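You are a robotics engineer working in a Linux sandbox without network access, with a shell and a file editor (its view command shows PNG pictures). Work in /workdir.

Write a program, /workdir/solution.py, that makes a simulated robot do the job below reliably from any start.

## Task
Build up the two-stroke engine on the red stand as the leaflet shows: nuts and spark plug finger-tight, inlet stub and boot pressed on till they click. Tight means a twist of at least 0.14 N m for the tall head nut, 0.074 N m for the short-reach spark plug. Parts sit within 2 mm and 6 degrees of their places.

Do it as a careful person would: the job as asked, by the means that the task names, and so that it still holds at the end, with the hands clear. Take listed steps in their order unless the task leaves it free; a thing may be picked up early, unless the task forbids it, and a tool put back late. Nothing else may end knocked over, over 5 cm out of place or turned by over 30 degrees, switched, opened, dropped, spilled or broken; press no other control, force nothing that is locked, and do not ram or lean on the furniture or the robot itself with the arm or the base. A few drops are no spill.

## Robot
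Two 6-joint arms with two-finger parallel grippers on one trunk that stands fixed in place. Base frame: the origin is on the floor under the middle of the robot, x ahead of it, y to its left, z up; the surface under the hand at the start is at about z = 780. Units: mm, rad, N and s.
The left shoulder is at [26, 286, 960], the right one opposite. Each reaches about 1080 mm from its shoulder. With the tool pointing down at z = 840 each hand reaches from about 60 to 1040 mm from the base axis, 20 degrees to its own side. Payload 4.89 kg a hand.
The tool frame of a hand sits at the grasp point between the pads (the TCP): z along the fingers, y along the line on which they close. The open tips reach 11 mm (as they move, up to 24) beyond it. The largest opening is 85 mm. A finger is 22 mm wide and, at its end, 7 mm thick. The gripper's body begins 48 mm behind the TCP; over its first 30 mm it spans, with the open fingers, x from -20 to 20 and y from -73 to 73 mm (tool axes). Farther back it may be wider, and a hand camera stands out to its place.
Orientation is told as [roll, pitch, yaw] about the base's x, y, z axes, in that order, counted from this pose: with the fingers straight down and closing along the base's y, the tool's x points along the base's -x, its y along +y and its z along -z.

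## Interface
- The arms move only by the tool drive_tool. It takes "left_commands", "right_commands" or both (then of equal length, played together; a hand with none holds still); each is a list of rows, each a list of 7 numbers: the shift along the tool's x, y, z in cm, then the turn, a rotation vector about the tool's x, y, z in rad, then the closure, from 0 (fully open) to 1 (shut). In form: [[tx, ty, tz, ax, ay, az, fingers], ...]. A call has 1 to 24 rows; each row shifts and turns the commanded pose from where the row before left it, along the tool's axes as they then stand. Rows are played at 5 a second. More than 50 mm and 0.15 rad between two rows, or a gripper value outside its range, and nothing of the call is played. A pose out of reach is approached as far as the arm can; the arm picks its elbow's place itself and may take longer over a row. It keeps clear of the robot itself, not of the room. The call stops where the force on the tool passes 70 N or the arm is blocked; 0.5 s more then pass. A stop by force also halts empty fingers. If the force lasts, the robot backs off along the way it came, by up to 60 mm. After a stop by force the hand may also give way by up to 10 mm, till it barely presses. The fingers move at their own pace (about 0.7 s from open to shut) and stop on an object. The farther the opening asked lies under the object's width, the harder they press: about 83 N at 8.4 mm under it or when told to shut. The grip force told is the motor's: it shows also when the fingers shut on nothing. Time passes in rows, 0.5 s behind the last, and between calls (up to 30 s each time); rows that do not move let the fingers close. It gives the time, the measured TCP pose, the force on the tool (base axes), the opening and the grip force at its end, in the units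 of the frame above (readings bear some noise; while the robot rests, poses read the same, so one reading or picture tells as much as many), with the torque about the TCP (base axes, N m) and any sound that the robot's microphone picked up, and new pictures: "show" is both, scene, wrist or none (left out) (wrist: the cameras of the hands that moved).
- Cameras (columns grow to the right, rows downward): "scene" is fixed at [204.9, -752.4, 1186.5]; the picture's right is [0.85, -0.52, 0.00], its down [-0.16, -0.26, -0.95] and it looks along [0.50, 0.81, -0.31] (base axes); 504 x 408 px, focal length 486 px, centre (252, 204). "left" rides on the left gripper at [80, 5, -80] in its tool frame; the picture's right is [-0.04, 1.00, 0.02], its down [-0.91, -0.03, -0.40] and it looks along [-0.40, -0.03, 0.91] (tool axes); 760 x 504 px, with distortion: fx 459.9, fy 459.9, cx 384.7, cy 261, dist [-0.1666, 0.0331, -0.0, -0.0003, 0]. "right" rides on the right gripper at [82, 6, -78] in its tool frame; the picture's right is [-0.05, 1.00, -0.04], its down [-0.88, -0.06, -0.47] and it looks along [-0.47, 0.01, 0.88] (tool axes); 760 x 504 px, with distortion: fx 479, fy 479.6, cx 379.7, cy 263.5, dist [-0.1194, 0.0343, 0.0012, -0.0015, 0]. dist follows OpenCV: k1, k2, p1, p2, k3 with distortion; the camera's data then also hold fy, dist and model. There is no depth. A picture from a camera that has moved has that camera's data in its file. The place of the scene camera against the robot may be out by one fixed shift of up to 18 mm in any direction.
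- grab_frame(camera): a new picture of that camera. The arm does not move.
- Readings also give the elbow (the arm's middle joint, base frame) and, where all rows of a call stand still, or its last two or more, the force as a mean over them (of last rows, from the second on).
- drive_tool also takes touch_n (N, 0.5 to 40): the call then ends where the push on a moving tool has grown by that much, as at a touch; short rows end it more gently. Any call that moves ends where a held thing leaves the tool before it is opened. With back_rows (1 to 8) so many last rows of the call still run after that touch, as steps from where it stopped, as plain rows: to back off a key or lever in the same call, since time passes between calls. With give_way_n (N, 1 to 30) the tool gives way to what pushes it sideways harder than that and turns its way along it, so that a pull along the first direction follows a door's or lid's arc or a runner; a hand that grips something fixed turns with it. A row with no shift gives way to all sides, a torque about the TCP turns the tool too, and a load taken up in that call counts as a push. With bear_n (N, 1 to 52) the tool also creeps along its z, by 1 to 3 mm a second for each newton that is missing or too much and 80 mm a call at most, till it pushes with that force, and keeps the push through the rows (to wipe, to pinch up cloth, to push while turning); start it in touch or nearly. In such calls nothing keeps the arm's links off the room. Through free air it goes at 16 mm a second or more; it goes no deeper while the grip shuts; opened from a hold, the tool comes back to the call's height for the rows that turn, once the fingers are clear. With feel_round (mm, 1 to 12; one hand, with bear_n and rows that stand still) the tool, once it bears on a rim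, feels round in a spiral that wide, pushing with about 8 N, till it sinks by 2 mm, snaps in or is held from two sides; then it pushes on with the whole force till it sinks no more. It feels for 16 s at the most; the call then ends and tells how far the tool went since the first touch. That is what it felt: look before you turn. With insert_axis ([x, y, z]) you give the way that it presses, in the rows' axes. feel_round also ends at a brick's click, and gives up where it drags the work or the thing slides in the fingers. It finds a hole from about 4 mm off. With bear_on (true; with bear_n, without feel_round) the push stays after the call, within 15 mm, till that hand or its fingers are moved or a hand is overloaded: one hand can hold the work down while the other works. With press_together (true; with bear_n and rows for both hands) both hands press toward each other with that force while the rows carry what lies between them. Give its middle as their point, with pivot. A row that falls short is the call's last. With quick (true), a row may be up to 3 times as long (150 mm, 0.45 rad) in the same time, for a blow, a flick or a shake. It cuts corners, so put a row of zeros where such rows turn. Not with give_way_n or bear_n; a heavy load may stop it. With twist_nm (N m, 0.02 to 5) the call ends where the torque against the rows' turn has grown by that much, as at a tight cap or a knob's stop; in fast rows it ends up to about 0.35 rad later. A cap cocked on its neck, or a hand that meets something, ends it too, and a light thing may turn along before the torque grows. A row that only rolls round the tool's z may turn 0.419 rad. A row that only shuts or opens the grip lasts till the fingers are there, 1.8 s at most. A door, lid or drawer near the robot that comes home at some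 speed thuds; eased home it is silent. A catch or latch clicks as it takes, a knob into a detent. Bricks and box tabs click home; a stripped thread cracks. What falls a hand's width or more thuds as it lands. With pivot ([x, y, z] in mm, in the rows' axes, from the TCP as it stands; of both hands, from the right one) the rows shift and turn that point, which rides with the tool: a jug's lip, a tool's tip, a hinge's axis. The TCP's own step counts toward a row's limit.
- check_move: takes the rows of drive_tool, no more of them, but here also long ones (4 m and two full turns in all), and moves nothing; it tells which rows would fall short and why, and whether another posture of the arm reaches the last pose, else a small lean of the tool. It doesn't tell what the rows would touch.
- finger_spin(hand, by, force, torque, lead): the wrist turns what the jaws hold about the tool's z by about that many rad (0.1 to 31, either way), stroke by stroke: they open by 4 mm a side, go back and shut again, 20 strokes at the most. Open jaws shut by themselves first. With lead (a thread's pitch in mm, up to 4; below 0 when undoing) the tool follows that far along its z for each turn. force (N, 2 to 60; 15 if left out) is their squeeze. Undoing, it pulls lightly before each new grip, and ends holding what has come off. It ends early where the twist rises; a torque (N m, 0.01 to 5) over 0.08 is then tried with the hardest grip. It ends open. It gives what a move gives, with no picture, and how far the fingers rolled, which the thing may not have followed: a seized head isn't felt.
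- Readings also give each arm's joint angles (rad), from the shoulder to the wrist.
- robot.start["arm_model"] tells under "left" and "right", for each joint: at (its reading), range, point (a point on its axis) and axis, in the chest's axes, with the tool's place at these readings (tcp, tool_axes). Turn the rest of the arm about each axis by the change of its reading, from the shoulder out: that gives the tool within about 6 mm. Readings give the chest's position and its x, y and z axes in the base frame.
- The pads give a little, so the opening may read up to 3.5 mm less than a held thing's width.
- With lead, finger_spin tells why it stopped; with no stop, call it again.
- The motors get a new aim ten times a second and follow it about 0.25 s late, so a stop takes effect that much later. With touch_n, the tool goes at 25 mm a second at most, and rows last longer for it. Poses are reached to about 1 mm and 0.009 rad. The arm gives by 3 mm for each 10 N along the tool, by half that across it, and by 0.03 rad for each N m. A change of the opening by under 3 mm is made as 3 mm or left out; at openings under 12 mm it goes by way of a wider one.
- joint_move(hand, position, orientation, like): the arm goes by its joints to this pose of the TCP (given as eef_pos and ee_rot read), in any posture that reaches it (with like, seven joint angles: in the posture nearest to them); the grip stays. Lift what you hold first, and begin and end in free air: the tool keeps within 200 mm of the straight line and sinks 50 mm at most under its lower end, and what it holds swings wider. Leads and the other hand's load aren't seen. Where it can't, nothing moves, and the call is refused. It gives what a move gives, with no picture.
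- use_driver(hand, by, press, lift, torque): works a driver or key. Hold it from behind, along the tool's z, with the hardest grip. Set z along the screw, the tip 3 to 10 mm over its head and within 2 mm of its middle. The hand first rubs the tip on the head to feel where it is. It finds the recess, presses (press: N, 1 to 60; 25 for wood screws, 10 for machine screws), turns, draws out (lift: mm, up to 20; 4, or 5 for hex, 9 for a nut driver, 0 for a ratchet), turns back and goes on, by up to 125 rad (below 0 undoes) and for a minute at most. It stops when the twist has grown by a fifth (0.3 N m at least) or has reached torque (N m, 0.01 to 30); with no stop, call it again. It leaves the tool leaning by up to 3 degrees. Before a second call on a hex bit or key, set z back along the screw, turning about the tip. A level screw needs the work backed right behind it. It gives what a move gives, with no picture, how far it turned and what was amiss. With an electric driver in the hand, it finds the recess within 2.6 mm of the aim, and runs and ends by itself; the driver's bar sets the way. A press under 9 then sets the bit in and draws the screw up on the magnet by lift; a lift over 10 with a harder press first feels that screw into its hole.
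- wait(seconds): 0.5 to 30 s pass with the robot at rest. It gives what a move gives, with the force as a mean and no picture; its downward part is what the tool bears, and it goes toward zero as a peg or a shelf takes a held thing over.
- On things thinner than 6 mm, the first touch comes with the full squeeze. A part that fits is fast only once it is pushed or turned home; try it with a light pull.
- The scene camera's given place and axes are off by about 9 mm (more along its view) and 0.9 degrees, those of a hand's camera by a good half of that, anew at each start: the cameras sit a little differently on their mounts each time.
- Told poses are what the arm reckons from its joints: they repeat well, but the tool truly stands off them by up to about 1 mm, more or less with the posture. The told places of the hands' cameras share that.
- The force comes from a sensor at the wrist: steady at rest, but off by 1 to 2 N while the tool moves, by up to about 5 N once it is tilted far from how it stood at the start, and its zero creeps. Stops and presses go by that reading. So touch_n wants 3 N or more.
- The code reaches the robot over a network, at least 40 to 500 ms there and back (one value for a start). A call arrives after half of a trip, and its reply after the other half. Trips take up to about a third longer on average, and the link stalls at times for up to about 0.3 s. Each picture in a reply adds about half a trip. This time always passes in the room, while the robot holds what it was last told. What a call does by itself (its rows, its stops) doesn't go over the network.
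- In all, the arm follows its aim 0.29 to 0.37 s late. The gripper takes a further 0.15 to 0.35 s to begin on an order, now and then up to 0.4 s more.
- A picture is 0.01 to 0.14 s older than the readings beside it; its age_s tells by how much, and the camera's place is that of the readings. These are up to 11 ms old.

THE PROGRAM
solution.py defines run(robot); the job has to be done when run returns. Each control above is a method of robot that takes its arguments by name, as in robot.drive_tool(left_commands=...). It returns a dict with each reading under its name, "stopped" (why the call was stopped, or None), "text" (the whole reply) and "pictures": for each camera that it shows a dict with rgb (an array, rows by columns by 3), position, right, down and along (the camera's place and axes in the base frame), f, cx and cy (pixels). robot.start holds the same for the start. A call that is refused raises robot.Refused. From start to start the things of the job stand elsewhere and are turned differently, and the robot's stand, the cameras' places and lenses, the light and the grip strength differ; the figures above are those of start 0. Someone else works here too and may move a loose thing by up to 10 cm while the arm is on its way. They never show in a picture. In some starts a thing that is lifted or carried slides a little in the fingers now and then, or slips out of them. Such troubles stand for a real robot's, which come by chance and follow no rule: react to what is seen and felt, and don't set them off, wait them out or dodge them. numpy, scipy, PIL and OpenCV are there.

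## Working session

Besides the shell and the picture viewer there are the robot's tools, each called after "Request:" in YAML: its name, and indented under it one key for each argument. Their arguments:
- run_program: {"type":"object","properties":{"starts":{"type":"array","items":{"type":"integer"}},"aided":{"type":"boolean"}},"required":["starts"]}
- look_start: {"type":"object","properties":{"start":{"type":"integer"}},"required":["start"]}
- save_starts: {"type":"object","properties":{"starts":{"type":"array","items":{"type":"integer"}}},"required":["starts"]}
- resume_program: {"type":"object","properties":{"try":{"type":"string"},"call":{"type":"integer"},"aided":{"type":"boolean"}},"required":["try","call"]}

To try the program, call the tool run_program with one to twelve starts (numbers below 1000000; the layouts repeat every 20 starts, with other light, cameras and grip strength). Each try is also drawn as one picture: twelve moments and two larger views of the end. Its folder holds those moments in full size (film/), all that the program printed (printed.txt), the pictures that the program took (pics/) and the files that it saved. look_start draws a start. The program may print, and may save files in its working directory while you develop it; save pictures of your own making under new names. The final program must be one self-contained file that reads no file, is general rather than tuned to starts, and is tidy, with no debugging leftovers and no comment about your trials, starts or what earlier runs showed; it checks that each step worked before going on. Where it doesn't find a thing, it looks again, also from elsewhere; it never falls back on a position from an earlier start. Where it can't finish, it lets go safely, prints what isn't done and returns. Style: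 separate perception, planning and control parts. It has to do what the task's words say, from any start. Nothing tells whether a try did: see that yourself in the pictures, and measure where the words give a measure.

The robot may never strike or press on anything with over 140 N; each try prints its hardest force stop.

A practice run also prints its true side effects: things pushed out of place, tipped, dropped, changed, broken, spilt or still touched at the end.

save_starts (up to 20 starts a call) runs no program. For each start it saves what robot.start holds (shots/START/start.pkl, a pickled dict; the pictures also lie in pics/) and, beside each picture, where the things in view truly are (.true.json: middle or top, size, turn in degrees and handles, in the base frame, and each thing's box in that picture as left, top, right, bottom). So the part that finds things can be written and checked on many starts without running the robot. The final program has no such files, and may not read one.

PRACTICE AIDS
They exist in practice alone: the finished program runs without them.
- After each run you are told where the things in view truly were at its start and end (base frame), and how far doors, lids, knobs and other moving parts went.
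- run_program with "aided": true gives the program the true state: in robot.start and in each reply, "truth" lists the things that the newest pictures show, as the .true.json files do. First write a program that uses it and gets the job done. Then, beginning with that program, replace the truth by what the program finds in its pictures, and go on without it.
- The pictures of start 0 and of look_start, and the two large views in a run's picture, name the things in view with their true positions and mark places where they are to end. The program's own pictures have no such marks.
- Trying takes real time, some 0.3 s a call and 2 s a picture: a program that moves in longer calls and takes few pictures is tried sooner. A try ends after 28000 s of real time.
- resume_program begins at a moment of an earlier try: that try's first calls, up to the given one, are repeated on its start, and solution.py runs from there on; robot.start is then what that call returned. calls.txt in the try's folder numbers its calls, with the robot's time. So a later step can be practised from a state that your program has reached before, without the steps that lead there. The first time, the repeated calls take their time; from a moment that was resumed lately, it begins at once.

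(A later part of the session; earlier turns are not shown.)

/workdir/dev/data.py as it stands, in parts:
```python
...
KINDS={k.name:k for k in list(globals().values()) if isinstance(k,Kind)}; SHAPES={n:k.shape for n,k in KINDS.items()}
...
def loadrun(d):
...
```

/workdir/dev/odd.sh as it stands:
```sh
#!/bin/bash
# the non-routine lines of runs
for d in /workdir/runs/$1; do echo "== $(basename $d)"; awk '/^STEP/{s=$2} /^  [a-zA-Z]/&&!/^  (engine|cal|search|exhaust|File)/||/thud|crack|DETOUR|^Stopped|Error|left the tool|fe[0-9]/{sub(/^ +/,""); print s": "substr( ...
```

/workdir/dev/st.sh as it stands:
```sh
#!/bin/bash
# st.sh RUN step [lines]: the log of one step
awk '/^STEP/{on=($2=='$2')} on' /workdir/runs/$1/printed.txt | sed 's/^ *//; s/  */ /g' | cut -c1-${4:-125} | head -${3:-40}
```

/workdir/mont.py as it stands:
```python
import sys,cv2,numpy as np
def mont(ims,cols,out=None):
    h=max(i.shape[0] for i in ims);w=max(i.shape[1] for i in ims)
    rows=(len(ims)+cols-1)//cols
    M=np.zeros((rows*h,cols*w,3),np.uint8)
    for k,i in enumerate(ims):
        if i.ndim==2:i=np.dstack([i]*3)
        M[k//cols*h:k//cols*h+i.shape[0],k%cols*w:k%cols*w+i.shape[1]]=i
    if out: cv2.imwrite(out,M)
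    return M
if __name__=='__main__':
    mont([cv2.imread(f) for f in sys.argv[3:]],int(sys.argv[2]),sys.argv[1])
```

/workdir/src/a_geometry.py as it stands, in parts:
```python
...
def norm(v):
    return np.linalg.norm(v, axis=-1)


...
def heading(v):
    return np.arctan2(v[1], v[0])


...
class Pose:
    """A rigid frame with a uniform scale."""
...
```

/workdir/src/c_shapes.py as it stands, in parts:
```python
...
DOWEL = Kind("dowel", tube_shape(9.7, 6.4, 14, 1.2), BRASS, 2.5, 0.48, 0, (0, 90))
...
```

```bash
cd /workdir; cat src/i_hands.py
```

```text
# =====================================================================================
# Control: handling the parts
# =====================================================================================

RUBBER = (STUB, BOOT)
STROKE = 5.2                    # turn of the wrist in one stroke
SPIN_GRIPS = {NUT: (13.0, 9.0), PLUG: (12.4, 41.0)}   # width, and height of the fingertips over the part's foot


class Moved(Setback):
    """The thing no longer lies as it did."""


@dataclass
class Load:
    """A thing in the fingers."""
    thing: Thing                # as it lay before
    grasp: Grasp
    origin: Pose                # of the tool, as it was gripped
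    width: float                # opening and grip force at that time
    squeeze: float

    @property
    def points(self):
        return self.grasp.held(self.thing.kind.shape.skin)


class Fitter(Scout):
    def __init__(self, robot):
        super().__init__(robot)
        self.load = None
        self.astray = None      # a thing that has got away, as it was last known

    def holds_load(self):
        arm, load = self.arm, self.load
        return bool(load) and not arm.emptied and arm.width > load.width - 3.5 and arm.squeeze > np.clip(0.15 * load.squeeze, 0.3, 3)

    def locate(self, kind):
        """Looks for what has got away, and sees to it that a thing of this kind is known."""
        astray, self.astray = self.astray, None
        if astray:
            self.seek(astray.kind, [(astray.middle, 200)])
        if not self.bench.of_kind(kind) and not self.seek(kind, self.haunts(kind)):
            raise Unfinished(f"the {kind.name} is not found")

    def confirm(self, thing):
        """The thing as it looks from straight above."""
        for view in self.look(thing.middle, 150 + 2 * thing.kind.radius, STRAIGHT_DOWN, 1):
            seen = look_again(thing, view, self.bench.bodies([]))
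            if seen.sureness > 0.9:
                return seen
        self.bench.doubt(thing)
        self.astray = thing
        raise Moved(f"the {thing.kind.name} is gone from its place")

    def sight(self, thing, grasp):
        """Takes a last look at the thing from just above it. Returns where to grip it, and how deep that lies."""
        arm, bench, kind = self.arm, self.bench, thing.kind
        planned, covers = grasp.tool_at(thing.pose), bench.bodies([])
        depth = bench.relief(thing.middle, 1.0).rise(arm_points(arm.linkage, planned, grasp.width), 6)
        arm.asked_width = grasp.opening
        self.go(planned.shifted(UP * (depth + 14)))
        view = arm.picture()
        seen = look_again(thing, view, covers) if shown(thing, [view], covers) > 0.5 else replace(thing, score=0.0)
        if seen.sureness < 0.7:
            seen = self.confirm(thing)
            arm.asked_width = grasp.opening
            self.go(planned.shifted(UP * (depth + 14)))
        tool, thing.pose = following(planned, thing, seen), seen.pose
        if norm(tool.p - planned.p) > 4 or norm(turn_vector(tool.R.T @ planned.R)) > 0.3:
            raise Moved(f"the {kind.name} has moved")
        return tool, depth

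    def take(self, thing, grasp):
        arm, kind = self.arm, thing.kind
        tool, depth = self.sight(thing, grasp)
        arm.settle(tool.shifted(UP * (depth + 3)))
        for _ in range(3):
            if arm.pose.p[2] > tool.p[2] + 0.5:
                arm.move(tool, 4.0, touch_n=4)
        if arm.pose.p[2] > tool.p[2] + 2:
            raise Setback(f"the fingers don't get down to the {kind.name}")
        if grasp.grip.scraping:
            arm.press(18)
            arm.grip(grasp.width - 1.3)
        elif kind in SQUEEZE:
            arm.grip(grasp.width - SQUEEZE[kind])
        else:
            arm.grip_lightly(grasp.width)
        if kind in (BARREL, HEAD) and arm.squeeze < 35:
            arm.grip(grasp.width - 12)  # only with weak fingers; strong ones would wedge in the bore
        if kind in RUBBER:
            arm.drive(arm.still(8))     # it gives at first, and springs back
        self.lift(thing, grasp, depth + 15)

    def lift(self, thing, grasp, by):
        """Lifts the thing on which the fingers have closed."""
        arm, kind = self.arm, thing.kind
        self.bench.loose.remove(thing)
        if arm.squeeze < 0.5 or abs(arm.width - grasp.width) > (7 if kind in RUBBER else 3.2):
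            self.astray = thing
            raise Setback(f"the fingers missed the {kind.name}")
        held = rolled_like(kind, arm.pose.inverse() @ thing.pose, grasp.held)
        held.p[1] = grasp.held.p[1]
        self.load, arm.emptied = Load(thing, replace(grasp, held=held), arm.pose, arm.width, arm.squeeze), False
        arm.rise(by, 8.0)
        self.look_in_hand()

    def fish_out(self, thing):
        """Takes a thing out of the tray's nest, which has room for one finger only, and sets it down in the open."""
        self.use("right")
        arm, bench, helper = self.arm, self.bench, self.arms["left"]
        thing.pose = self.confirm(thing).pose
        nest = bench.boards[TRAY].pose @ NEST
        way = nest.R[:, 1] * np.sign((thing.middle - nest.p) @ nest.R[:, 1])
        behind = np.min((thing.skin - nest.p) @ way) - 2
        opening = (NEST_ROOM[1] + NEST_WALL) * nest.scale + 2.5 - behind
        place = nest.p + way * (behind + opening / 2) + UP * tip_reach(opening)
        tool = min((Pose(place, tool_axes(heading(way) + yaw)) for yaw in (ACROSS, -ACROSS)), key=arm.linkage.strain)
        high = tool.shifted(UP * 150)
        poses = arm.linkage.between(arm.linkage.parked, high, 40) + arm.linkage.between(high, tool, 40)
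        brace = bracing(bench, helper.linkage, place, way, np.vstack([arm_points(arm.linkage, p, opening) for p in poses]))
        if not brace:
            raise Setback("there is no room to hold the tray down")
        with self.holding_down(helper, brace):
            arm.asked_width = opening
            self.go(high)
            arm.move(tool.shifted(UP * 60))
            slid = bench.follow_nest(arm.picture())
            thing.pose = slid @ thing.pose
            self.drag_up(thing, slid @ tool, slid.R @ way, NEST_DEPTH * nest.scale)
        spot = bench.free_spots(thing, 1)[0][0]
        rest = resting(thing.kind, thing.pose.R, nest.scale).shifted(spot)
        self.put_down(self.load.origin.shifted(rest.p - thing.pose.p), rest)

    @contextmanager
    def holding_down(self, helper, pose):
        """Has the other hand bear down in this pose for the while."""
        arm, helper.asked_width = self.arm, 0.0
        try:
            self.use(helper.side)
            self.go(pose.shifted(UP * 25))
            helper.settle(pose.shifted(UP * 15))
            helper.move(pose.shifted(-UP * 8), 4.0, touch_n=5)
            helper.press(45, bear_on=True)
            self.arm = arm
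            yield
        finally:
            self.arm.rise(110)
            self.use(helper.side)
            helper.rise(20, 2.0)
            self.use(arm.side)

    def drag_up(self, thing, tool, way, depth):
        """With one finger behind the thing and one beyond the wall: drags it up the wall, and closes on it.

        The hand leans a little toward the wall, so that the thing lies along the pad. Near the top it leans back,
        so that the outer finger is over the wall before the thing can tip."""
        arm, width = self.arm, np.ptp(thing.skin @ way)
        tip = -(UP * tip_reach(arm.width) + way * arm.width / 2) @ tool.R

        def leaning(angle, shift):
            R = turn(np.cross(UP, way) * angle) @ tool.R
            return Pose(arm.pose(tip) + shift - R @ tip, R)

        arm.settle(tool.shifted(UP * (depth + 12)))
        arm.move(tool.shifted(-UP * 3), 3.0, touch_n=6)
        if arm.pose.p[2] > tool.p[2] + 3:
            raise Setback(f"the finger does not get behind the {thing.kind.name}")
        floor = arm.pose(tip)[2]
        arm.move(leaning(0.07, UP * 2.2))
        arm.move(arm.pose.shifted(way * 16), 1.0, touch_n=5)
        arm.move(arm.pose.shifted(way * 3), 2.0)
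        arm.rise(floor + depth - 4 - arm.pose(tip)[2], 1.6)
        arm.move(leaning(-0.3, UP * (floor + depth - 3.5 - arm.pose(tip)[2])))
        arm.grip(width - SQUEEZE[thing.kind])
        arm.move(leaning(0.0, way * 6 + UP * 14), 5.0)
        thing.pose = thing.pose.shifted(way * ((arm.pose.p - thing.middle) @ way) + UP * (arm.pose(tip)[2] - floor - 6))
        grip = Grip(max(arm.width, width) / thing.pose.scale, 0, 0, 0, 0, 0)
        self.lift(thing, Grasp(grip, arm.pose.inverse() @ thing.pose, 0), 20)

    def look_in_hand(self):
        """Sees how the load sits in the fingers now. Returns the picture."""
        arm, load = self.arm, self.load
        if not self.holds_load():
            raise Setback(f"the {load.thing.kind.name} slipped out")
        view = arm.picture()
        seen = in_fingers(load.thing.kind, load.grasp.held, arm.pose, load.origin.R.T, view, self.bench.covers())
        if seen.sureness > 0.7 and load.thing.kind is not BOOT:
            load.grasp.held = seen.pose
        return view

    def let_go(self, rise):
        self.arm.ease()
        self.arm.grip(self.load.grasp.width + 7)
        self.load = None
        self.arm.rise(rise)

    def put_down(self, tool, rest):
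        """Sets the load down gently with the hand in one pose, so that it comes to rest in the other."""
        arm, load = self.arm, self.load
        self.go(tool.shifted(UP * 32), load.points)
        arm.settle(tool.shifted(UP * 24))
        if not arm.move(tool.shifted(-UP * 6), 4.0, touch_n=4):
            raise Setback(f"there is nothing to set the {load.thing.kind.name} on")
        self.bench.loose.append(Thing(load.thing.kind, rest))
        self.let_go(30)

    def put_on(self, step, placing):
        """Carries the load over its seat, lines it up by sight, lowers it and lets go."""
        arm, bench, load = self.arm, self.bench, self.load
        turned = Pose(UP * step.rests, bench.engine.R.T @ placing.part.R)
        meets = (step.meets - step.rests) * bench.engine.scale
        for attempt in range(3):
            self.go(load.grasp.tool_at(bench.seat(step) @ turned).shifted(UP * (meets + 14)), load.points)
            view = self.look_in_hand()
            covers = [(step.kind.shape, arm.pose @ load.grasp.held)]
            bench.follow_engine([view], bench.seat(step)(UP * step.meets), covers, 1.0 if attempt else 0.3)
            home = load.grasp.tool_at(bench.seat(step) @ turned)
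            arm.settle(home.shifted(UP * (meets + 2.5)))
            height = self.lower(step, home, meets, placing.fall)
            if step.kind is WASHER and self.holds_load():
                self.look_in_hand()
                height = (arm.pose @ load.grasp.held).p[2] - bench.seat(step).p[2]
            if not self.holds_load():
                raise Setback(f"the {step.kind.name} slipped out")
            if height < max(min(meets - 1.8, placing.fall + 5), 1.6):
                return self.let_go(meets - height + 25)
            arm.rise(meets + 8 - height, 8.0)
        raise Setback(f"the {step.kind.name} does not go on")

    def lower(self, step, home, meets, fall):
        """Lowers the load toward the tool's home pose, feeling past what is in the way. Returns the height left."""
        arm = self.arm

        def height():
            return arm.pose.p[2] - home.p[2]

        for _ in range(12):
            entering = height() > meets - 4
            end = max(fall - 1, meets - 6) if entering else fall - 1
            stopped = arm.rise(end - height(), 2.0 if entering else 5.0, touch_n=4.5)
            before = height()
            if before < max(fall + 1, min(fall + 3, meets - 2.5)) or "blocked" in (stopped or "") or not self.holds_load():
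                break
            if stopped:
                arm.press(8)
                if height() > before - 1:
                    arm.press(8, feel_round=3.5)
                if height() > before - 1 and before < meets - 5:
                    arm.press(25)
                if height() > before - 1:
                    break
        if step.kind is BASE_GASKET:
            arm.rise(1.5)
            arm.jiggle(1.3)     # its corners tend to catch on the dowels
        elif step.pushed and fall < 1 and height() < 5 and self.holds_load():
            arm.press(step.pushed)
        return height()

    def press_on(self, step, height):
        """Presses the part home with the fingertips, from this height over its seat."""
        arm, seat = self.arm, self.bench.seat(step)
        grasp = Planner(self.bench, step, arm.linkage).pressing()
        if not grasp:
            raise Setback(f"there is no room to press on the {step.kind.name}")
        tool = grasp.tool_at(seat)
        above = max(height, step.meets - step.kind.height) * seat.scale + 6
        arm.asked_width = grasp.width
        self.go(tool.shifted(UP * (above + 4)))
        arm.settle(tool.shifted(UP * above))
        arm.move(tool.shifted(-UP * 3), 5.0, touch_n=5)
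        for force in (20, 38, 52) if step.clicks else (step.pushed or 8,):
            if not (step.clicks and arm.clicked) and arm.pose.p[2] > tool.p[2] - 6:
                arm.press(force)
        if step.clicks and not arm.clicked and arm.pose.p[2] > tool.p[2] - 6:
            arm.move(tool.shifted(-UP * 19), 2.0)
        if step.kind is WASHER:     # the fingers may have slid down round it
            arm.ease()
            arm.grip(arm.width + 5)
        self.go(tool.shifted(UP * (above + 10)))
        if step.clicks and not arm.clicked:
            raise Setback(f"the {step.kind.name} did not click")

    def push_home(self, step, height):
        """Takes the part by its top, at this height over its seat, and pushes it down in two goes."""
        for arm in self.by_preference():
            grasp = Planner(self.bench, step, arm.linkage).pressing((8, 4))
            if grasp:
                break
        else:
            raise Setback(f"there is no room to take hold of the {step.kind.name}")
        if arm is not self.arm:
            self.use(arm.side)
            self.inspect(step, True)    # each hand sees the engine a little differently
        tool, arm.asked_width = grasp.tool_at(self.bench.seat(step)), grasp.opening
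        self.go(tool.shifted(UP * (height + 24)))
        arm.settle(tool.shifted(UP * (height + 16)))
        for force in (14, 30):
            if arm.move(tool.shifted(UP * max(height, 2.0)), 4.0, touch_n=6):
                raise Setback(f"the fingers don't get round the {step.kind.name}")
            arm.grip(grasp.width - SQUEEZE[step.kind])
            arm.press(force)
            height = arm.pose.p[2] - tool.p[2]
            arm.ease()
            arm.grip(grasp.opening)
        arm.rise(step.meets + 15)

    def screw_home(self, step, height):
        """Runs the part down its thread from this height over its seat, and tightens it."""
        arm, seat = self.arm, self.bench.seat(step)
        width, tips, height = np.multiply([*SPIN_GRIPS[step.kind], height], seat.scale)
        place = seat.p + UP * (tips + tip_reach(width))
        wound_back = Pose(place, arm.linkage.neutral(place, -UP)[0] @ turn_z(-STROKE / 2))
        arm.asked_width = width + 8
        self.go(wound_back.shifted(UP * (height + step.kind.height - tips + 12)))
        arm.settle(wound_back.shifted(UP * (height + step.kind.height - tips + 5)))
        if arm.move(wound_back.shifted(UP * height), 4.0, touch_n=6):
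            raise Setback(f"the fingers don't get round the {step.kind.name}")
        for _ in range(14):
            arm.settle(wound_back.shifted(UP * height))
            arm.grip(width - 5)
            if arm.squeeze < 3:
                raise Setback(f"the {step.kind.name} is not on its thread")
            snug = arm.roll(STROKE, step.pitch, twist_nm=0.12)
            arm.grip(width + 7)
            turned = arm.linkage.roll(arm.pose) + STROKE / 2
            height = max(0.0, height - step.pitch * turned / (2 * np.pi))
            arm.roll(STROKE / 2 - turned if snug else -turned)
            if snug and arm.tighten(step.pitch, step.torque):
                return arm.rise(step.kind.height - tips + 15)
            if snug:
                arm.roll(-STROKE / 2 - arm.linkage.roll(arm.pose))
        raise Setback(f"the {step.kind.name} does not get tight")

    def free_hand(self):
        """After a setback: lifts the hand clear, and puts back what it still holds."""
        arm = self.arm
        if self.holds_load():
            with suppress(Setback):
                arm.rise(15, 8.0)
                return self.put_down(self.load.origin, self.load.thing.pose)
        if self.load:
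            self.astray, self.load = Thing(self.load.thing.kind, arm.pose @ self.load.grasp.held), None
        arm.grip(arm.width + 8)
        arm.rise(25, 10.0)
```

```bash
cd /workdir; dev/odd.sh '037_start230' 150 60 | tail -n +14; dev/st.sh 037_start220 2 30; dev/st.sh 037_start220 3 90 | grep -v '^[0-9]* d\[' | head -70
```

```text
14: the nut has moved
14: plan DETOUR nut [ 615. -215.  794.] 3.6/1.1 a1.57 h10 p1.5 s0 open 8.0 fall 0.0
14: 3307  d[-38.  -21.5   9.8] F[ 0.6 -1.5  1.3] Tz-0.04 w6.6/0 the held thing left the tool; the commanded pose is now the measured o 
14: stopped in row 15 (right hand): the held thing left the tool; the commanded pose is now the measured one
14: the fingers cannot get at the nut
15: the nut has moved
15: plan DETOUR nut [ 633. -140.  812.] 4.9/2.3 a1.57 h10 p-2.5 s0 E open 8.0 fall 0.0
15: the nut has moved
15: plan DETOUR nut [ 638. -143.  812.] 4.8/2.2 a1.57 h10 p-2.5 s0 E open 8.0 fall 0.0
15: the fingers missed the nut
      2 15: the nut has moved
15: plan DETOUR nut [ 639. -143.  818.] 3.8/1.2 a1.57 h10 p1.5 s0 open 8.0 fall 0.0
15: the nut is gone from its place
      2 15: the nut has moved
15: the fingers missed the nut
15: plan DETOUR nut [674.  -5. 968.] 7.0/3.5 a1.57 h10 p1.5 s13 open 8.0 fall 0.0
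15: the nut is gone from its place
15: plan DETOUR nut [ 640. -137.  812.] 7.9/4.5 a-1.57 h10 p-2.5 s0 E open 8.0 fall 0.0
15: the fingers missed the nut
15: the nut is gone from its place
15: Stopped: the nut could not be taken. Not done: nut, spark plug, boot.
STEP 2 dowel t 312 call 107 real 756
plan seat [ 524. -207. 796.] 0.4/0.0 a0.50 h10.5 p2.5 s4 open 8.0 fall 0.0
again #34 0.81 [0.18 0.01 0. ] 0 deg
324 to4 d[ 0. 0.2 -10.7] F[-1.5 2. 2. ] Tz-0.15 w17.3/0 
hand #35 0.71 [-0.35 0.3 0.19] [-0. 0. 0.] w9.2/63
336 d[ 82.6 264.5 166.1] F[-0.7 0.6 0.6] Tz0.03 w0.0/48 the held thing left the tool; the commanded pose is now the measured 
the dowel slipped out
follow 0.80 [0.26 0.31 0. ] -0.09
seat #37 0.22 [-0.07 -0.17 89.34] y1.0 t0.1
search do52
plan seat [ 731. -113. 796.] 4.5/1.8 a0.00 h9 p3 s7 open 8.0 fall 19.6
again #42 0.67 [-0.02 0.03 0. ] 0 deg
390 to4 d[ -0.7 0. -21.8] F[0.1 1.5 0.4] Tz0.03 w17.3/0 
hand #43 0.73 [-0.42 0.14 -0. ] [-0. -0. -0.] w9.5/64
hand #44 0.64 [-0.08 0.08 -0. ] [ 0. -0. 0.] w9.5/63
follow 0.82 [-0.38 -0.11 0. ] -0.01
411 to4.5 d[-0.2 -0.4 -8.8] F[-0.2 1.7 0.1] Tz0.00 w9.5/64 
415 to4.5 d[ 0.3 0.2 -72.4] F[0.5 1.1 1.4] Tz0.00 w9.5/64 
lower aim [-0.32 0.71] left 18.8 meets 97.4 fall 19.3
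431 to6 d[ 0.2 0.4 -13.8] F[-0.5 1.1 1.5] Tz0.00 w16.0/0 
435 be14 d[0. 0. 0.] F[-4.6 -0.7 13. ] Tz0.01 w5.4/63 
440 to6 d[ 1.2 -0.8 -3.1] F[0.1 0.8 1.4] Tz-0.02 w16.7/0 
444 be30 d[-0.3 0.2 -0.1] F[-4.6 -5.8 31. ] Tz-0.05 w9.2/64 
follow 0.72 [0.08 0.09 0. ] 0.13
seat #46 0.77 [ 0.04 -0.11 0.56] y0.0 t0.1
dowel: on
STEP 3 dowel t 458 call 170 real 909
the fingers cannot get at the dowel
search do39
search do45
plan DETOUR dowel [686. -78. 796.] 10.4/2.4 a1.57 h9 p1.5 s0 open 8.0 fall 0.0
again #55 0.16 [-12.63 7.39 0. ] 4 deg
again #56 0.38 [-7.23 -1.06 0. ] 0 deg
the dowel is gone from its place
search do39
search do41
search do44
search do25
the fingers cannot get at the dowel
search do41
search do38
search do35
search do33
search do36
search do41
the fingers cannot get at the dowel
search do41
search do25
search do36
search do31
search do43
the fingers cannot get at the dowel
search do42
search do25
search do33
search do36
search do32
search do29
the fingers cannot get at the dowel
search do39
search do38
search do35
search do25
search do36
search do31
search do51
the fingers cannot get at the dowel
search do39
search do33
search do44
again #181 0.17 [1.66 2.39 0. ] 1 deg
the dowel is gone from its place
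search do31
search do37
search do39
search do33
search do33
search do36
search do36
search do39
search do40
the fingers cannot get at the dowel
search do35
search do30
search do35
search do33
search do34
search do22
search do38
search do45
the fingers cannot get at the dowel
search do44
search do38
search do35
the fingers cannot get at the dowel
search do40
```

```bash
cd /workdir; cat src/e_search.py; cat dev/dbg.py
```

```text
# =====================================================================================
# Perception: finding things
# =====================================================================================

LOOSELY = dict(rise=4.0, tilt=0.15, reaches=(12, 9, 6, 4, 3, 2, 2))     # how to refine a thing that may not be level


def grid(centre, reach, step):
    """Level places in a rectangle round the centre."""
    xs, ys = (np.arange(-(r // step), r // step + 1) * step for r in np.broadcast_to(reach, 2))
    return centre + np.stack(np.meshgrid(xs, ys, [0.0]), -1).reshape(-1, 3)


def resting(kind, R, scale, perch=0.0):
    """The pose in which a thing, turned so, rests on level ground with its middle over the origin."""
    pose = Pose(-R @ kind.middle * scale, R, scale)
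    return pose.shifted(UP * (perch * scale - pose(kind.shape.skin)[:, 2].min()))


def stances(kind, scale):
    """All the ways in which a thing may stand or lie."""
    poses = []
    for tilt in np.radians(kind.tilts):
        sector = 2 * np.pi if tilt else 2 * np.pi / kind.folds if kind.folds else 0.0
        count = max(1, round(sector * (kind.height / 2 if tilt else kind.radius) / (1.5 * kind.step)))
        for perch in kind.perches:
            poses += [resting(kind, turn_z(sector * k / count) @ turn_y(tilt), scale, perch) for k in range(count)]
    return poses


def in_sight(places, view, covers):
    """At which of the places the view would show a small thing."""
    inside = view.sees(view.project(places))
    inside[inside] = ~covered(places[inside] + UP * 6, view, covers)
    return inside


def busiest(kind, places, views, share, covers=()):
    """That share of the places at which the pictures show the most edges."""
    total, seen = np.zeros(len(places)), np.full(len(places), 0.3)
    for view in views:
        pixels, inside = view.project(places + kind.middle), in_sight(places, view, covers)
        size = int(max(2 * kind.radius, kind.height) * view.focal[0] / norm(places.mean(0) - view.pose.p)) + 3
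        total += np.sqrt(np.abs(sample(cv2.blur(norm(view.edges) ** 2, (size, size)), pixels))) * inside
        seen += inside
    return places[np.argsort(-total / seen)[:max(5000, int(share * len(places)))]]


def sweep(shape, poses, places, views, step, count, covers=()):
    """Tries every pose at every place, and returns the best few, no two of them close together."""
    scores = np.zeros((len(places), len(poses)))
    seen = np.full(len(places), 0.7)
    tiles = np.unique((places[:, :2] - places[:, :2].min(0)) // 130, axis=0, return_inverse=True)[1].ravel()
    for view in views:
        grain = view.grain(round(max(1.0, 0.6 * step * view.focal[0] / norm(places.mean(0) - view.pose.p)), 1))
        inside = in_sight(places, view, covers)
        seen += inside
        for tile in np.unique(tiles[inside]):
            members = np.flatnonzero(inside & (tiles == tile))
            middle = places[members].mean(0)
            for k, pose in enumerate(poses):
                points, tangents = shape.outline_from(pose.inverse()(view.pose.p - middle), shape.detail)
                points, ahead = pose(points), pose(points + tangents)
                angles = 2 * heading((view.project(middle + ahead) - view.project(middle + points)).T)
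                found = sample(grain, view.project(places[members, None] + points))
                scores[members, k] -= (found[..., 0] @ np.cos(angles) + found[..., 1] @ np.sin(angles)) / len(points)
    best, rating = scores.argmax(1), scores.max(1) / seen
    found = []
    while len(found) < count and rating.max() > 0:
        k = rating.argmax()
        found.append(poses[best[k]].shifted(places[k]))
        rating[norm(places - places[k]) < 2.5 * step] = 0
    return found


def rated(kind, pose, views, covers=()):
    return Thing(kind, pose, support(kind.shape, pose, views, covers) * likeness(kind, pose, views, covers))


def best_of(things):
    return max(things, key=lambda thing: thing.score)


def rolled(kind, pose):
    """The pose, and for a hexagon also the one that has corners where the first has flats."""
    return [pose @ Pose(np.zeros(3), turn_z(np.radians(twist))) for twist in (0, *kind.twists * (not kind.folds))]


def rolled_like(kind, pose, other):
    """The pose; but for a thing that may be rolled any way about its axis, rolled as in the other pose."""
    return pose if kind.folds else replace(pose, R=turn_between(other.axis, pose.axis) @ other.R)


def refine(kind, guess, views, covers=(), rise=2.0, tilt=0.05, reaches=(8, 5, 3, 2, 2)):
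    """The thing that the pictures show near the guessed pose."""
    doubt = leeway((4, 4, rise), (tilt, tilt, 0.2))
    return rated(kind, fit(kind.shape, guess, views, doubt, covers, reaches), views, covers)


def right_way_round(thing, views, covers=(), **how):
    """Chooses among the poses in which the thing would look nearly the same."""
    kind = thing.kind
    lying = bool(abs(thing.pose.axis[2]) < 0.7)
    for across, angles in ((True, (-20, 20) * lying), (True, (180,) * kind.two_ended), (False, kind.twists)):
        pose = thing.pose
        hinge = pose.axis if not across else unit(np.cross(UP, pose.axis)) if lying else pose.R[:, 1]
        guesses = [nudged(pose, np.r_[0, 0, 0, hinge * angle, 0], kind.middle) for angle in np.radians(angles)]
        thing = best_of([thing] + [refine(kind, guess, views, covers, **how) for guess in guesses])
    return thing


def grounded(thing, ground_z, views, covers):
    """The thing at rest on level ground, unless the pictures clearly show it otherwise."""
    kind, pose = thing.kind, thing.pose
    tilt = min(np.radians(kind.tilts), key=lambda tilt: abs(tilt - pose.tilt))
    R = turn(unit(np.cross(UP, pose.axis)) * (tilt - pose.tilt)) @ pose.R
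    rest = resting(kind, R, pose.scale).shifted(at_height(thing.middle, ground_z))
    level = refine(kind, rest, views, covers, rise=0.02, tilt=0.001)
    if kind.height > 20 or abs(rest(kind.middle)[2] - thing.middle[2]) > 3:
        level = refine(kind, Pose(thing.middle - R @ kind.middle * pose.scale, R, pose.scale), views, covers, tilt=0.0)
    return level if level.score > 0.88 * thing.score else thing


def polished(thing, views, covers):
    """The thing after a finer search round about, which sets a fit right that has latched onto the wrong edges."""
    kind = thing.kind
    poses = [Pose(UP * z, turn_z(yaw)) @ thing.pose.shifted(-thing.middle)
             for z in (-6, -3, 0, 3, 6) for yaw in (-0.12, -0.06, 0, 0.06, 0.12)]
    guesses = sweep(kind.shape, poses, grid(thing.middle, 9, 1.5), views, 2, 3)
    return best_of([thing] + [refine(kind, guess, views, covers, reaches=(3, 2, 2, 2)) for guess in guesses])


def tipped(thing, views, covers):
    """The thing after a search among the poses in which it would lean on something; it is scored down for that freedom."""
    kind = thing.kind
    leans = [turn(turn_z(k * np.pi / 4)[:, 0] * tilt) for k in range(8) for tilt in (0.2, 0.4, 0.65)]
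    poses = [Pose(UP * z, lean @ turn_z(yaw)) @ thing.pose.shifted(-thing.middle)
             for lean in leans for yaw in (-0.5, -0.25, 0, 0.25, 0.5) for z in (-6, 2, 10)]
    guesses = sweep(kind.shape, poses, grid(thing.middle, 3 * kind.step, kind.step), views, kind.step, 2)
    leaning = best_of([thing] + [refine(kind, guess, views, covers, **LOOSELY) for guess in guesses])
    leaning = right_way_round(polished(leaning, views, covers), views, covers)
    return replace(leaning, score=0.85 * leaning.score)


def candidates(kind, places, views, scale, count, covers=()):
    """The likeliest things of a kind that rest at any of these places."""
    places, many = busiest(kind, places, views, 0.3, covers), 6 * count + round(500 / kind.radius)
    guesses = sweep(kind.shape, stances(kind, scale), places, views, kind.step, many, covers)
    things = sorted((refine(kind, guess, views, covers) for guess in guesses), key=lambda thing: -thing.score)
    things = [right_way_round(thing, views, covers) for thing in things[:count + 1 + round(16 / kind.radius + 0.5)]]
    return [right_way_round(polished(thing, views, covers), views, covers) for thing in things]


def overlap(one, other):
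    """Whether the two things would have to share some space."""
    def within(a, b):
        core = a.pose(a.kind.middle + 0.7 * (a.kind.shape.skin - a.kind.middle))
        return np.mean(b.kind.shape.distance(b.pose.inverse()(core)) < -1) > 0.35
    return within(one, other) or within(other, one) or (one.kind is other.kind and norm(one.middle - other.middle) < 8)


def shown(thing, views, covers):
    """The share of the thing's edges that other bodies leave in sight."""
    return len(edge_scores(thing.kind.shape, thing.pose, views, covers)) / len(edge_scores(thing.kind.shape, thing.pose, views))


def credited(thing, ground, views, covers, doubted):
    """The thing, scored lower where it would be mostly hidden, sunk, afloat, or where a close look has found nothing."""
    sunk, afloat = ground.rise(thing.skin, -8) > 3, ground.rise(thing.skin, 4) < -4 - max(thing.kind.perches)
    doubts = sunk + afloat + sum(overlap(thing, other) for other in doubted)
    return replace(thing, score=thing.score * min(1.0, 0.4 + shown(thing, views, covers)) * 0.7 ** doubts)


def pick_out(wanted, seen, known):
    """The surest of the things seen, up to so many of each kind, leaving out those known already."""
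    found = []
    for thing in sorted(seen, key=lambda thing: -thing.sureness):
        room = sum(other.kind is thing.kind for other in found) < wanted[thing.kind]
        if room and not any(overlap(thing, other) for other in [*found, *known]):
            found.append(thing)
    return found


def look_again(thing, view, covers):
    """The thing as one close picture shows it, if it has stayed within a finger's breadth of where it was."""
    def best_near(pose):
        variants = rolled(kind, pose)
        centred = [variant.shifted(-thing.middle) for variant in variants]
        guesses = variants + sweep(kind.shape, centred, grid(thing.middle, 12, 1), [view], 1, 4)
        poses = [fit(kind.shape, guess, [view], doubt, covers, (10, 7, 5, 3, 2, 2)) for guess in guesses]
        return best_of(rated(kind, pose, [view], covers) for pose in poses)

    kind = thing.kind
    rocking = 0.03 * (len(rolled(kind, thing.pose)) > 1)
    doubt = leeway((3, 3, 0.0), (rocking, rocking, 0.2 * bool(kind.folds or rocking or thing.pose.tilt > 0.3)))
    seen = best_near(thing.pose)
    if kind.two_ended and abs(thing.pose.axis[2]) < 0.15:
        swapped = best_near(nudged(thing.pose, np.r_[0, 0, 0, UP * np.pi, 0], kind.middle))
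        return swapped if swapped.score > 1.07 * seen.score else seen
    return seen


def exhaust_side(barrel, views):
    """The barrel's pose among the four that differ only in where the exhaust is, and how clearly it wins."""
    exhaust = BARREL.shape.near(np.array([0, -75, 37]), 33)
    poses = [barrel.pose @ Pose(np.zeros(3), turn_z(k * np.pi / 2)) for k in range(4)]
    evidence = np.array([np.sum(edge_scores(exhaust, pose, views) - 0.3) for pose in poses])
    second, first = np.sort(evidence)[-2:]
    return poses[evidence.argmax()], min(2 * first, first - second)


def in_fingers(kind, held, tool, upright, view, covers):
    """The thing in the fingers, in the tool's frame. `upright` are the room's axes in that frame as it was gripped.

    One picture tells little of its distance, so it counts as turned or slid only where that fits much better."""
    def best_fit(shift, spin, slides=((0, 0, 0),)):
        doubt = block_diag(shift, guess.R * (spin, spin, 0.04 if kind.folds else 0.3), 0)
        guesses = [pose.shifted(slide) for pose in rolled(kind, guess) for slide in slides]
        poses = [fit(kind.shape, pose, [view], doubt, covers, (10, 7, 5, 3, 2, 2)) for pose in guesses]
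        return best_of(rated(kind, pose, [view], covers) for pose in poses)

    guess = tool @ held
    snug, sway = tool.R @ upright * (0.6, 0.6, 0.01), 1 / kind.radius
    options = [best_fit(snug, 0.001), best_fit(snug, sway)]
    strayed = [0.25 * max(0.0, norm(thing.middle - guess(kind.middle)) - 1) for thing in options]
    for way in (tool.axis, -UP):
        options.append(best_fit(kind.radius / 30 * np.eye(3) + 3 * np.outer(way, way), sway, np.outer((0, -6, 6, 12), way)))
    handicaps = np.array([strayed[0], strayed[1] + 0.2, 0.45, 0.45]) * (0.3 if kind.folds else 1)
    best = options[np.argmax([thing.score for thing in options] / (1 + handicaps))]
    return replace(best, pose=rolled_like(kind, tool.inverse() @ best.pose, held))




# ---- development helpers
import pickle, time
np.set_printoptions(precision=2,suppress=True,linewidth=200)
LOG=[]; STATE={}
def T3(p): return (p.p,p.R,p.scale)
def ps(p): return '%s y%.1f t%.1f'%(p.p,np.degrees(p.yaw),np.degrees(p.tilt))
def wrapf(owner,name,after,before=None):
    g=globals(); f=g[name] if owner is None else getattr(owner,name)
    def w(*a,**k):
        b=before(*a,**k) if before else None
        r=f(*a,**k); after(r,b,*a,**k); return r
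    if owner is None: g[name]=w
    else: setattr(owner,name,w)
def mark(views,tag,kind,pose,score=0):
    for v in views: v.log['fits'].append((tag,kind,T3(pose),score))
def _pic(v,b,a):
    v.log=dict(side=a.side,tool=(a.pose.p,a.pose.R),width=a.width,fits=[],tag='',t=a.reply['time_s'],step=STATE.get('step',-1),truth=STATE.get('truth')); LOG.append(v.log)
wrapf(Arm,'picture',_pic)
def _drive(r,b,a,rows,**k):
    if k or r:
        h=re.search(r'heard:.*',a.reply['text'])
        print('      %.0f %s d%s F%s Tz%.2f w%.1f/%.0f %s %s'%(a.reply['time_s'],','.join('%s%g'%(n[:2],x) for n,x in k.items() if n!='insert_axis'),(a.pose.p-b).round(1),a.reading('force'),a.reading('wrist_torque')[2],a.width,a.squeeze,'STOP' if r and ('changed by' in r or 'grew by' in r) else (r or '').split('): ')[-1][:70],h.group(0) if h else ''))
    elif 'heard:' in a.reply['text']: print('      %.0f'%a.reply['time_s'],re.search(r'heard:.*',a.reply['text']).group(0))
wrapf(Arm,'drive',_drive,lambda a,*x,**k:a.pose.p)
wrapf(Arm,'tighten',lambda r,b,a,*x:print('    tighten',r,a.reply.get('fingers rolled'),a.reply['stopped'] if not r else ''))
wrapf(Arm,'grip_lightly',lambda r,b,a,w,*x:print('    light w %.1f asked %.1f reads %.1f f %.1f'%(w,a.asked_width,a.width,a.squeeze)))
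wrapf(Arm,'grip',lambda r,b,a,w:STATE.setdefault('gl',[]).append('%.1f:%.1f'%(w,a.squeeze)) if w>66 and a.squeeze>.5 else 0)
wrapf(Arm,'grip_lightly',lambda *a:print('    levels',*STATE.pop('gl',[])))
wrapf(None,'calibrate',lambda r,b,V:print('  cal',len(V),len(r[0]),'%.2f'%r[1],V[0].mount.error.p,turn_vector(V[0].mount.error.R)*1000))
wrapf(None,'measure_engine',lambda r,b,g,V,x:print('  engine %.2f'%r.score,ps(r.pose),'s %.4f'%r.pose.scale))
def _search(r,b,s,w,c,re_,V,*x):
    print('  search',' '.join('%s%.0f'%(t.kind.name[:2],t.score*100) for t in r))
    for t in r: mark(V,'search',t.kind.name,t.pose,t.score)
wrapf(Bench,'search',_search)
def _again(r,b,t,v,c): print('    again #%d %.2f'%(len(LOG)-1,r.score),r.middle-t.middle,'%.0f deg'%np.degrees(norm(turn_vector(r.pose.R@t.pose.R.T)))); mark([v],'again',t.kind.name,r.pose,r.score)
wrapf(None,'look_again',_again)
def _fing(r,b,k,h,tool,u,v,*x):
    a=STATE['f'].arm; print('    hand #%d %.2f'%(len(LOG)-1,r.score),r.middle-h(k.middle),np.degrees(turn_vector(r.pose.R@h.R.T)).round(1),'w%.1f/%.0f'%(a.width,a.squeeze)); mark([v],'hand',k.name,tool@r.pose,r.score)
wrapf(None,'in_fingers',_fing)
def _foll(r,b,s,V,about,*x,**k): print('    follow %.2f'%r,s.engine(b.inverse()(about))-about,'%.2f'%np.degrees(s.engine.yaw-b.yaw)); mark(V,'follow','engine',s.engine)
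wrapf(Bench,'follow_engine',_foll,lambda s,*a,**k:s.engine)
def _seat(r,b,s,st,V): print('    seat #%d %.2f'%(len(LOG)-1,r.score),ps(s.seat(st).inverse()@r.pose)); mark(V,'seat',st.kind.name,r.pose,r.score)
wrapf(Bench,'on_seat',_seat)
def _choose(t,b,p):
    if t.thing: g=t.grasp.grip; print('    plan %s %s %.1f/%.1f a%.2f h%g p%g s%g%s open %.1f fall %.1f'%('seat' if t.to_seat else 'DETOUR '+t.thing.kind.name,t.thing.middle.round(),t.cost,t.grasp.cost,g.angle,g.height,g.past,g.aside,' E'*g.endwise,t.grasp.opening-t.grasp.width,t.placing.fall))
wrapf(Planner,'choose',_choose)
wrapf(Fitter,'lower',lambda r,b,f,st,home,m,fall,*x:print('    lower aim',b,'left %.1f meets %.1f fall %.1f'%(r,m,fall)),lambda f,st,home,*x:(f.arm.pose.p-home.p)[:2])
wrapf(None,'exhaust_side',lambda r,b,t,V:print('  exhaust',len(V),'%.0f lead %.0f'%(np.degrees(r[0].yaw),r[1]),[x['yaw'] for x in STATE.get('truth') or [] if x['name'][:4]=='finn']))
def dump(f):
    b=f.bench
    return dict(engine=T3(b.engine),fitted=[(STEPS.index(s),T3(p)) for s,p in b.fitted.items()],boards=[(t.kind.name,T3(t.pose)) for t in b.boards.values()],loose=[(t.kind.name,T3(t.pose)) for t in b.loose],side=f.arm.side,mounts={k:T3(a.mount.error) for k,a in f.arms.items()},call=STATE['calls'],model=STATE['model'])
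def save():
    f=STATE['f']; pickle.dump(dict(log=LOG,states=STATE['states'],mounts={k:T3(a.mount.error) for k,a in f.arms.items()}),open('log.pkl','wb'))
def _carry(f,st):
    STATE['step']=k=STEPS.index(st); STATE['states'][k]=dump(f); save()
    print('STEP',k,st.kind.name,'t %.0f call %d real %.0f'%(f.arm.reply['time_s'],STATE['calls'],time.time()-STATE['t0']))
    if k>=globals().get('STOP_AT',99): raise Unfinished('dev stop')
wrapf(None,'carry_out',lambda *a:0,_carry)
def _tb(f):
    import sys,traceback
    e=sys.exc_info()[1]
    if e and not isinstance(e,(Setback,Unfinished)): print('  Error',traceback.format_exc()); STATE['step']='%s Error %r'%(STATE.get('step'),e)
    if isinstance(e,Unfinished): STATE['why']=str(e)
wrapf(Fitter,'free_hand',lambda *a:0,_tb)
wrapf(Fitter,'__init__',lambda r,b,f,robot:STATE.update(f=f))
class Spy:
    def __init__(s,r): s._r=r; s.start=r.start; s.Refused=r.Refused
    def __getattr__(s,n):
        def f(**k):
            STATE['calls']+=1; r=getattr(s._r,n)(**k)
            if n=='grab_frame': STATE['truth']=r.get('truth')
            return r
        return f
_run=run
def run(robot):
    STATE.update(calls=0,states={},t0=time.time())
    R=globals().get('RESUME')
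    if R:
        K={k.name:k for k in list(globals().values()) if isinstance(k,Kind)}; P=lambda t:Pose(np.array(t[0]),np.array(t[1]),t[2])
        robot.start['arm_model']=R['model']; robot.start['pictures']={s:robot.grab_frame(camera=s)['pictures'][s] for s in ('left','right')}; STATE['calls']=R['call']+2
        def survey(f):
            f.bench=b=Bench(P(R['engine'])); b.fitted={STEPS[i]:P(p) for i,p in R['fitted']}; b.boards={K[n]:Thing(K[n],P(p)) for n,p in R['boards']}; b.loose=[Thing(K[n],P(p),.6) for n,p in R['loose']]; f.arm=f.arms[R['side']]
            for k,a in f.arms.items(): a.mount.error=P(R['mounts'][k])
        Scout.survey=survey
        co=carry_out; globals()['carry_out']=lambda f,st:st in f.bench.fitted or co(f,st)
    STATE['model']=robot.start['arm_model']
    try: _run(Spy(robot))
    except Exception as e:
        import traceback; print(traceback.format_exc()); STATE['step']='%s Error %r'%(STATE.get('step'),e)
    finally: save(); print(' '*2700+'\nEND real %.0f step %s %s'%(time.time()-STATE['t0'],STATE.get('step'),STATE.get('why','')))
```

```bash
cd /workdir; dev/st.sh 037_start220 3 400 | tail -32; cat dev/sh.py dev/at.py; cat dev/data.py; ls runs/037_start220; cat runs/037_start220/*.txt | grep -n -i -m5 'dowel' 
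```

```text
search do40
the fingers cannot get at the dowel
search do35
search do30
search do35
search do33
search do34
search do22
search do38
search do45
the fingers cannot get at the dowel
search do44
search do38
search do35
the fingers cannot get at the dowel
search do40
search do25
search do36
search do33
search do25
search do35
search do33
search do35
plan DETOUR dowel [621. -97. 793.] 14.6/6.6 a1.57 h9 p1.5 s0 open 8.0 fall 0.0
again #294 0.26 [ 3.52 -0.02 0. ] 6 deg
again #295 0.51 [ 1.02 -0.15 0. ] 0 deg
2226 to4 d[ -0.1 1.2 -12.9] F[-0.4 1.9 0.1] Tz0.03 w16.7/0 
2228 to4 d[ 0. 0.1 -1.1] F[-0.5 2.6 0.4] Tz0.03 w16.7/0 
the fingers missed the dowel
Stopped: the dowel could not be taken. Not done: dowel, base gasket, barrel, head gasket, head, washer, washer, washer, washe

END real 2703 step 3 the dowel could not be taken
# sh.py RUN i j k ... [half=130 k=2 cols=5 raw=1 full=1]: crops of logged pictures with the fits drawn -> v/a.png
from data import *
o=dict(half=130,k=2,cols=5,raw=0,full=0,gain=1); ims=[]
for a in sys.argv[1:]:
    if '=' in a: o[a.split('=')[0]]=eval(a.split('=')[1])
for a in sys.argv[1:]:
    if '=' in a: continue
    if 'start' in a: G=loadrun(a); nm=a.split('start')[1]; continue
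    v=G(int(a)); it=[(k,p) for t,k,p,s in v.fits if k!='engine']
    c=np.mean([p(KINDS[k].middle) for k,p in it],0) if it else v.pose([0,0,150])
    im=overlay(v,[] if o['raw'] else it,o['k'],None if o['full'] else o['half'],centre=c,gain=o['gain'])
    ims.append(label(im,'s%s #%s '%(nm,a)+' '.join('%s %.2f'%(t,s) for t,k,p,s in v.fits[:2] if k!='engine')))
while len(ims)%min(o['cols'],len(ims)): ims.append(ims[0]*0)
cv2.imwrite('/workdir/v/a.png',np.vstack([np.hstack(ims[i:i+o['cols']]) for i in range(0,len(ims),o['cols'])]))
# at.py RUN x,y,z i j k ... : raw crops round a point
from data import *
ims=[]
for a in sys.argv[1:]:
    if 'start' in a: G=loadrun(a); nm=a[9:]
    elif ',' in a: c=np.array(eval(a),float)
    else:
        v=G(int(a)); ims.append(label(overlay(v,[(k,p) for t,k,p,s in v.fits if k!='engine'],2,100,centre=c),nm+' #'+a))
while len(ims)%min(6,len(ims)): ims.append(ims[0]*0)
cv2.imwrite('/workdir/v/a.png',np.vstack([np.hstack(ims[i:i+6]) for i in range(0,len(ims),6)]))
import glob,pickle,sys,os,time,json
sys.path.insert(0,'/workdir')
from mont import mont
for f in sorted(glob.glob('/workdir/src/*.py')): exec(compile(open(f).read(),f,'exec'))
KINDS={k.name:k for k in list(globals().values()) if isinstance(k,Kind)}; SHAPES={n:k.shape for n,k in KINDS.items()}
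np.set_printoptions(precision=2,suppress=True,linewidth=170)
def survey(s):
    d=[x for x in glob.glob(f'/workdir/runs/00[567]_start{s}')][0]
    L=pickle.load(open(d+'/log.pkl','rb')); fs=sorted(glob.glob(d+'/pics/*.png'))[3:]
    M={'left':Mount(),'right':Mount()}; out=[]
    for e,f in zip(L['log'],fs):
        assert e['side'] in f
        v=View(dict(e['cam'],rgb=cv2.imread(f)[:,:,::-1]),M[e['side']]); v.tag=e['tag']; v.side=e['side']; v.read=e['read']; v.target=e['target']
        v.tool=Pose(np.array(e['read'][v.side+'_eef_pos']),Rotation.from_euler('xyz',e['read'][v.side+'_ee_rot']).as_matrix()@FINGERS_DOWN)
        if 'mask_hand' in globals(): mask_hand(v,v.tool,85)
        out.append(v)
    cf=f'/workdir/dev/cal/{s}.pkl'
    if os.path.exists(cf):
        for k,(p,R) in pickle.load(open(cf,'rb')).items(): M[k].error=Pose(p,R)
    return out,L['truth']
def scale_of(T):
    nom={'finn':(84,97,79),'gree':(76,76),'cyli':(84,84,24),'reed':(40,46,40),'rubb':(31,31,32)}
    a=np.array([(x,n) for t in T for x,n in zip(t.get('size',()),nom.get(t['name'][:4],()))]); return a[:,0]@a[:,1]/(a[:,1]@a[:,1])
def rect(v,pose,z,x0,x1,y0,y1,k=4,grid=10):
    X,Y=np.meshgrid(np.arange(x0,x1,1/k),np.arange(y1,y0,-1/k))
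    im=sample(v.rgb,v.project(pose(np.dstack([X,Y,X*0+z]))),cv2.INTER_CUBIC,cv2.BORDER_CONSTANT)[:,:,::-1].copy()
    for x in range(-300,300,grid):
        for y in range(-300,300,grid): cv2.circle(im,(int((x-x0)*k),int((y1-y)*k)),2 if x==0 or y==0 else 1,(0,255,0) if x*y else (255,0,0),-1)
    return im
def tpose(T,name,i=0):
    t=[t for t in T if t['name'].startswith(name)][i]
    return Pose(np.array([*t['centre'][:2],t['foot_top_z'][0]]),turn_z(np.radians(t['yaw'])),scale_of(T))
def runview(f,mount):
    return View(dict(json.load(open(f+'.json')),rgb=cv2.imread(f+'.png')[:,:,::-1]),mount)
def overlay(v,items,k=2,half=None,covers=(),centre=None,gain=1):
    im=cv2.resize(v.rgb[:,:,::-1],None,fx=k,fy=k,interpolation=cv2.INTER_CUBIC); allp=[]
    if gain!=1: im=cv2.convertScaleAbs(im,alpha=gain)
    for sh,po in items:
        sh=SHAPES[sh] if isinstance(sh,str) else sh
        _,px,n=visible_edges(sh,po,v,covers); allp.append(v.project(po(sh.edges[:,0].mean(0))))
        if not len(px): continue
        o,c=edge_offsets(v,px,n,2.)
        for p,g in zip(px,c*np.exp(-.5*o*o/.81)): cv2.circle(im,tuple(np.round(((p+.5)*k-.5)*8).astype(int)),7,(0,255,0) if g>.4 else (255,0,255),-1,cv2.LINE_AA,3)
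    if half:
        c=(np.mean(allp,0) if centre is None else v.project(centre))*k
        im=cv2.warpAffine(im,np.array([[1,0,round(half-c[0])],[0,1,round(half-c[1])]],float),(2*half,2*half))
    return im
def label(im,t,y=14):
    im=np.ascontiguousarray(im); cv2.putText(im,str(t),(3,y),0,.45,(0,0,0),3); cv2.putText(im,str(t),(3,y),0,.45,(255,255,255),1); return im
def loadrun(d):
    d=glob.glob(f'/workdir/runs/{d}')[0]
    L=pickle.load(open(d+'/log.pkl','rb')); fs=[f for f in glob.glob(d+'/pics/*.png') if 'scene' not in f and '/000_' not in f]
    fs.sort(key=lambda f:int(os.path.basename(f).split('_')[0]))
    M={'left':Mount(),'right':Mount()}
    for k,t in L['mounts'].items(): M[k].error=Pose(*t)
    def get(i):
        e,f=L['log'][i],fs[i]; assert e['side'] in f
        v=runview(f[:-4],M[e['side']]); v.side=e['side']; v.tool=Pose(*e['tool']); v.width=e['width']; v.e=e; v.file=f; v.i=i
        v.fits=[(t,k,Pose(*p),sc) for t,k,p,sc in e['fits']]
        mask_hand(v,v.tool,v.width); return v
    get.L=L; get.n=len(L['log']); get.dir=d
    return get
def benchof(get,k):
    R=get.L['states'][k]; b=Bench(Pose(*R['engine'])); b.fitted={STEPS[i]:Pose(*p) for i,p in R['fitted']}
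    b.boards={KINDS[n]:Thing(KINDS[n],Pose(*p)) for n,p in R['boards']}; b.loose=[Thing(KINDS[n],Pose(*p),.6) for n,p in get.L['states'][min(get.L['states'])]['loose']]; b.boards.pop(TRESTLE,0)
    if all(map(b.of_kind,GASKETS)): b.place_rack()
    b.loose=[Thing(KINDS[n],Pose(*p),.6) for n,p in R['loose']]; return b
calls.txt
film
film.png
log.pkl
pics
printed.txt
solution.py
744:STEP 2 dowel t 312 call 107 real 756
750:  the dowel slipped out
769:dowel: on
770:STEP 3 dowel t 458 call 170 real 909
771:  the fingers cannot get at the dowel
```

```bash
cd /workdir/dev; python3 at.py 037_start220 622,-95,790 38 39 40 41 294 295 47 48 49 50 51 52; python3 - <<'E'
from data import *
G=loadrun('037_start220')
for k in (2,3):
    print(k,[(n,Pose(*p)(KINDS[n].middle).round(0),round(np.degrees(Pose(*p).tilt))) for n,p in G.L['states'][k]['loose'] if n=='dowel'])
print(G.L['states'][3]['engine'],G.L['states'][3]['boards'][0])
for i in range(38,296):
    e=G.L['log'][i]
    if e['fits'] and (i==0 or str(e['fits'])!=str(G.L['log'][i-1]['fits'])):
        for t,k,p,s in e['fits']:
            if k=='dowel' and (s>.39 or norm(Pose(*p)(DOWEL.middle)[:2]-[622,-95])<15): print(i,t,Pose(*p)(DOWEL.middle).round(0),round(np.degrees(Pose(*p).tilt)),round(np.degrees(heading(Pose(*p).axis))),'%.2f'%s)
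E
```

```text
2 [('dowel', array([ 524., -207.,  796.]), 0), ('dowel', array([ 731., -113.,  796.]), 0)]
3 [('dowel', array([622., -94., 786.]), 90)]
(array([636.83,  34.41, 780.94]), array([[ 0.14,  0.99,  0.  ],
       [-0.99,  0.14,  0.  ],
       [ 0.  ,  0.  ,  1.  ]]), np.float64(0.9451526848206264)) ('tray', (array([ 641.23, -210.25,  780.94]), array([[ 0.07,  1.  ,  0.  ],
       [-1.  ,  0.07,  0.  ],
       [ 0.  ,  0.  ,  1.  ]]), np.float64(0.9451526848206264)))
38 search [622. -94. 786.] 90 -127 0.52
42 again [ 731. -113.  796.] 0 154 0.67
43 hand [ 731. -112.  830.] 0 -154 0.73
44 hand [607.  56. 981.] 0 -138 0.64
45 seat [607.  57. 870.] 0 166 0.77
47 search [ 670. -175.  794.] 90 69 0.39
51 search [686. -78. 796.] 90 99 0.45
57 search [622. -94. 786.] 90 -126 0.39
61 search [622. -94. 786.] 90 56 0.41
65 search [ 605. -117.  797.] 90 -87 0.44
73 search [622. -94. 786.] 90 55 0.41
93 search [622. -94. 786.] 90 56 0.41
97 search [ 670. -313.  794.] 90 -90 0.41
101 search [622. -94. 786.] 90 53 0.25
113 search [621. -22. 861.] 90 -152 0.43
117 search [668. -18. 857.] 92 173 0.42
121 search [622. -94. 786.] 90 -127 0.25
137 search [622. -94. 786.] 90 -125 0.29
165 search [ 660. -173.  797.] 90 157 0.51
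177 search [ 719. -135.  806.] 59 95 0.44
190 search [696. -77. 796.] 90 99 0.39
206 search [619. -89. 791.] 90 99 0.36
210 search [ 656. -178.  803.] 111 137 0.39
214 search [ 756. -252.  794.] 90 -149 0.40
246 search [ 668. -174.  794.] 96 161 0.45
250 search [668. -22. 866.] 90 -8 0.44
262 search [621. -97. 793.] 90 95 0.40
266 search [622. -94. 786.] 90 -127 0.25
278 search [622. -94. 786.] 90 53 0.25
282 search [619. -89. 791.] 90 99 0.35
294 again [624. -97. 793.] 90 101 0.26
295 again [622. -97. 793.] 90 95 0.51
```

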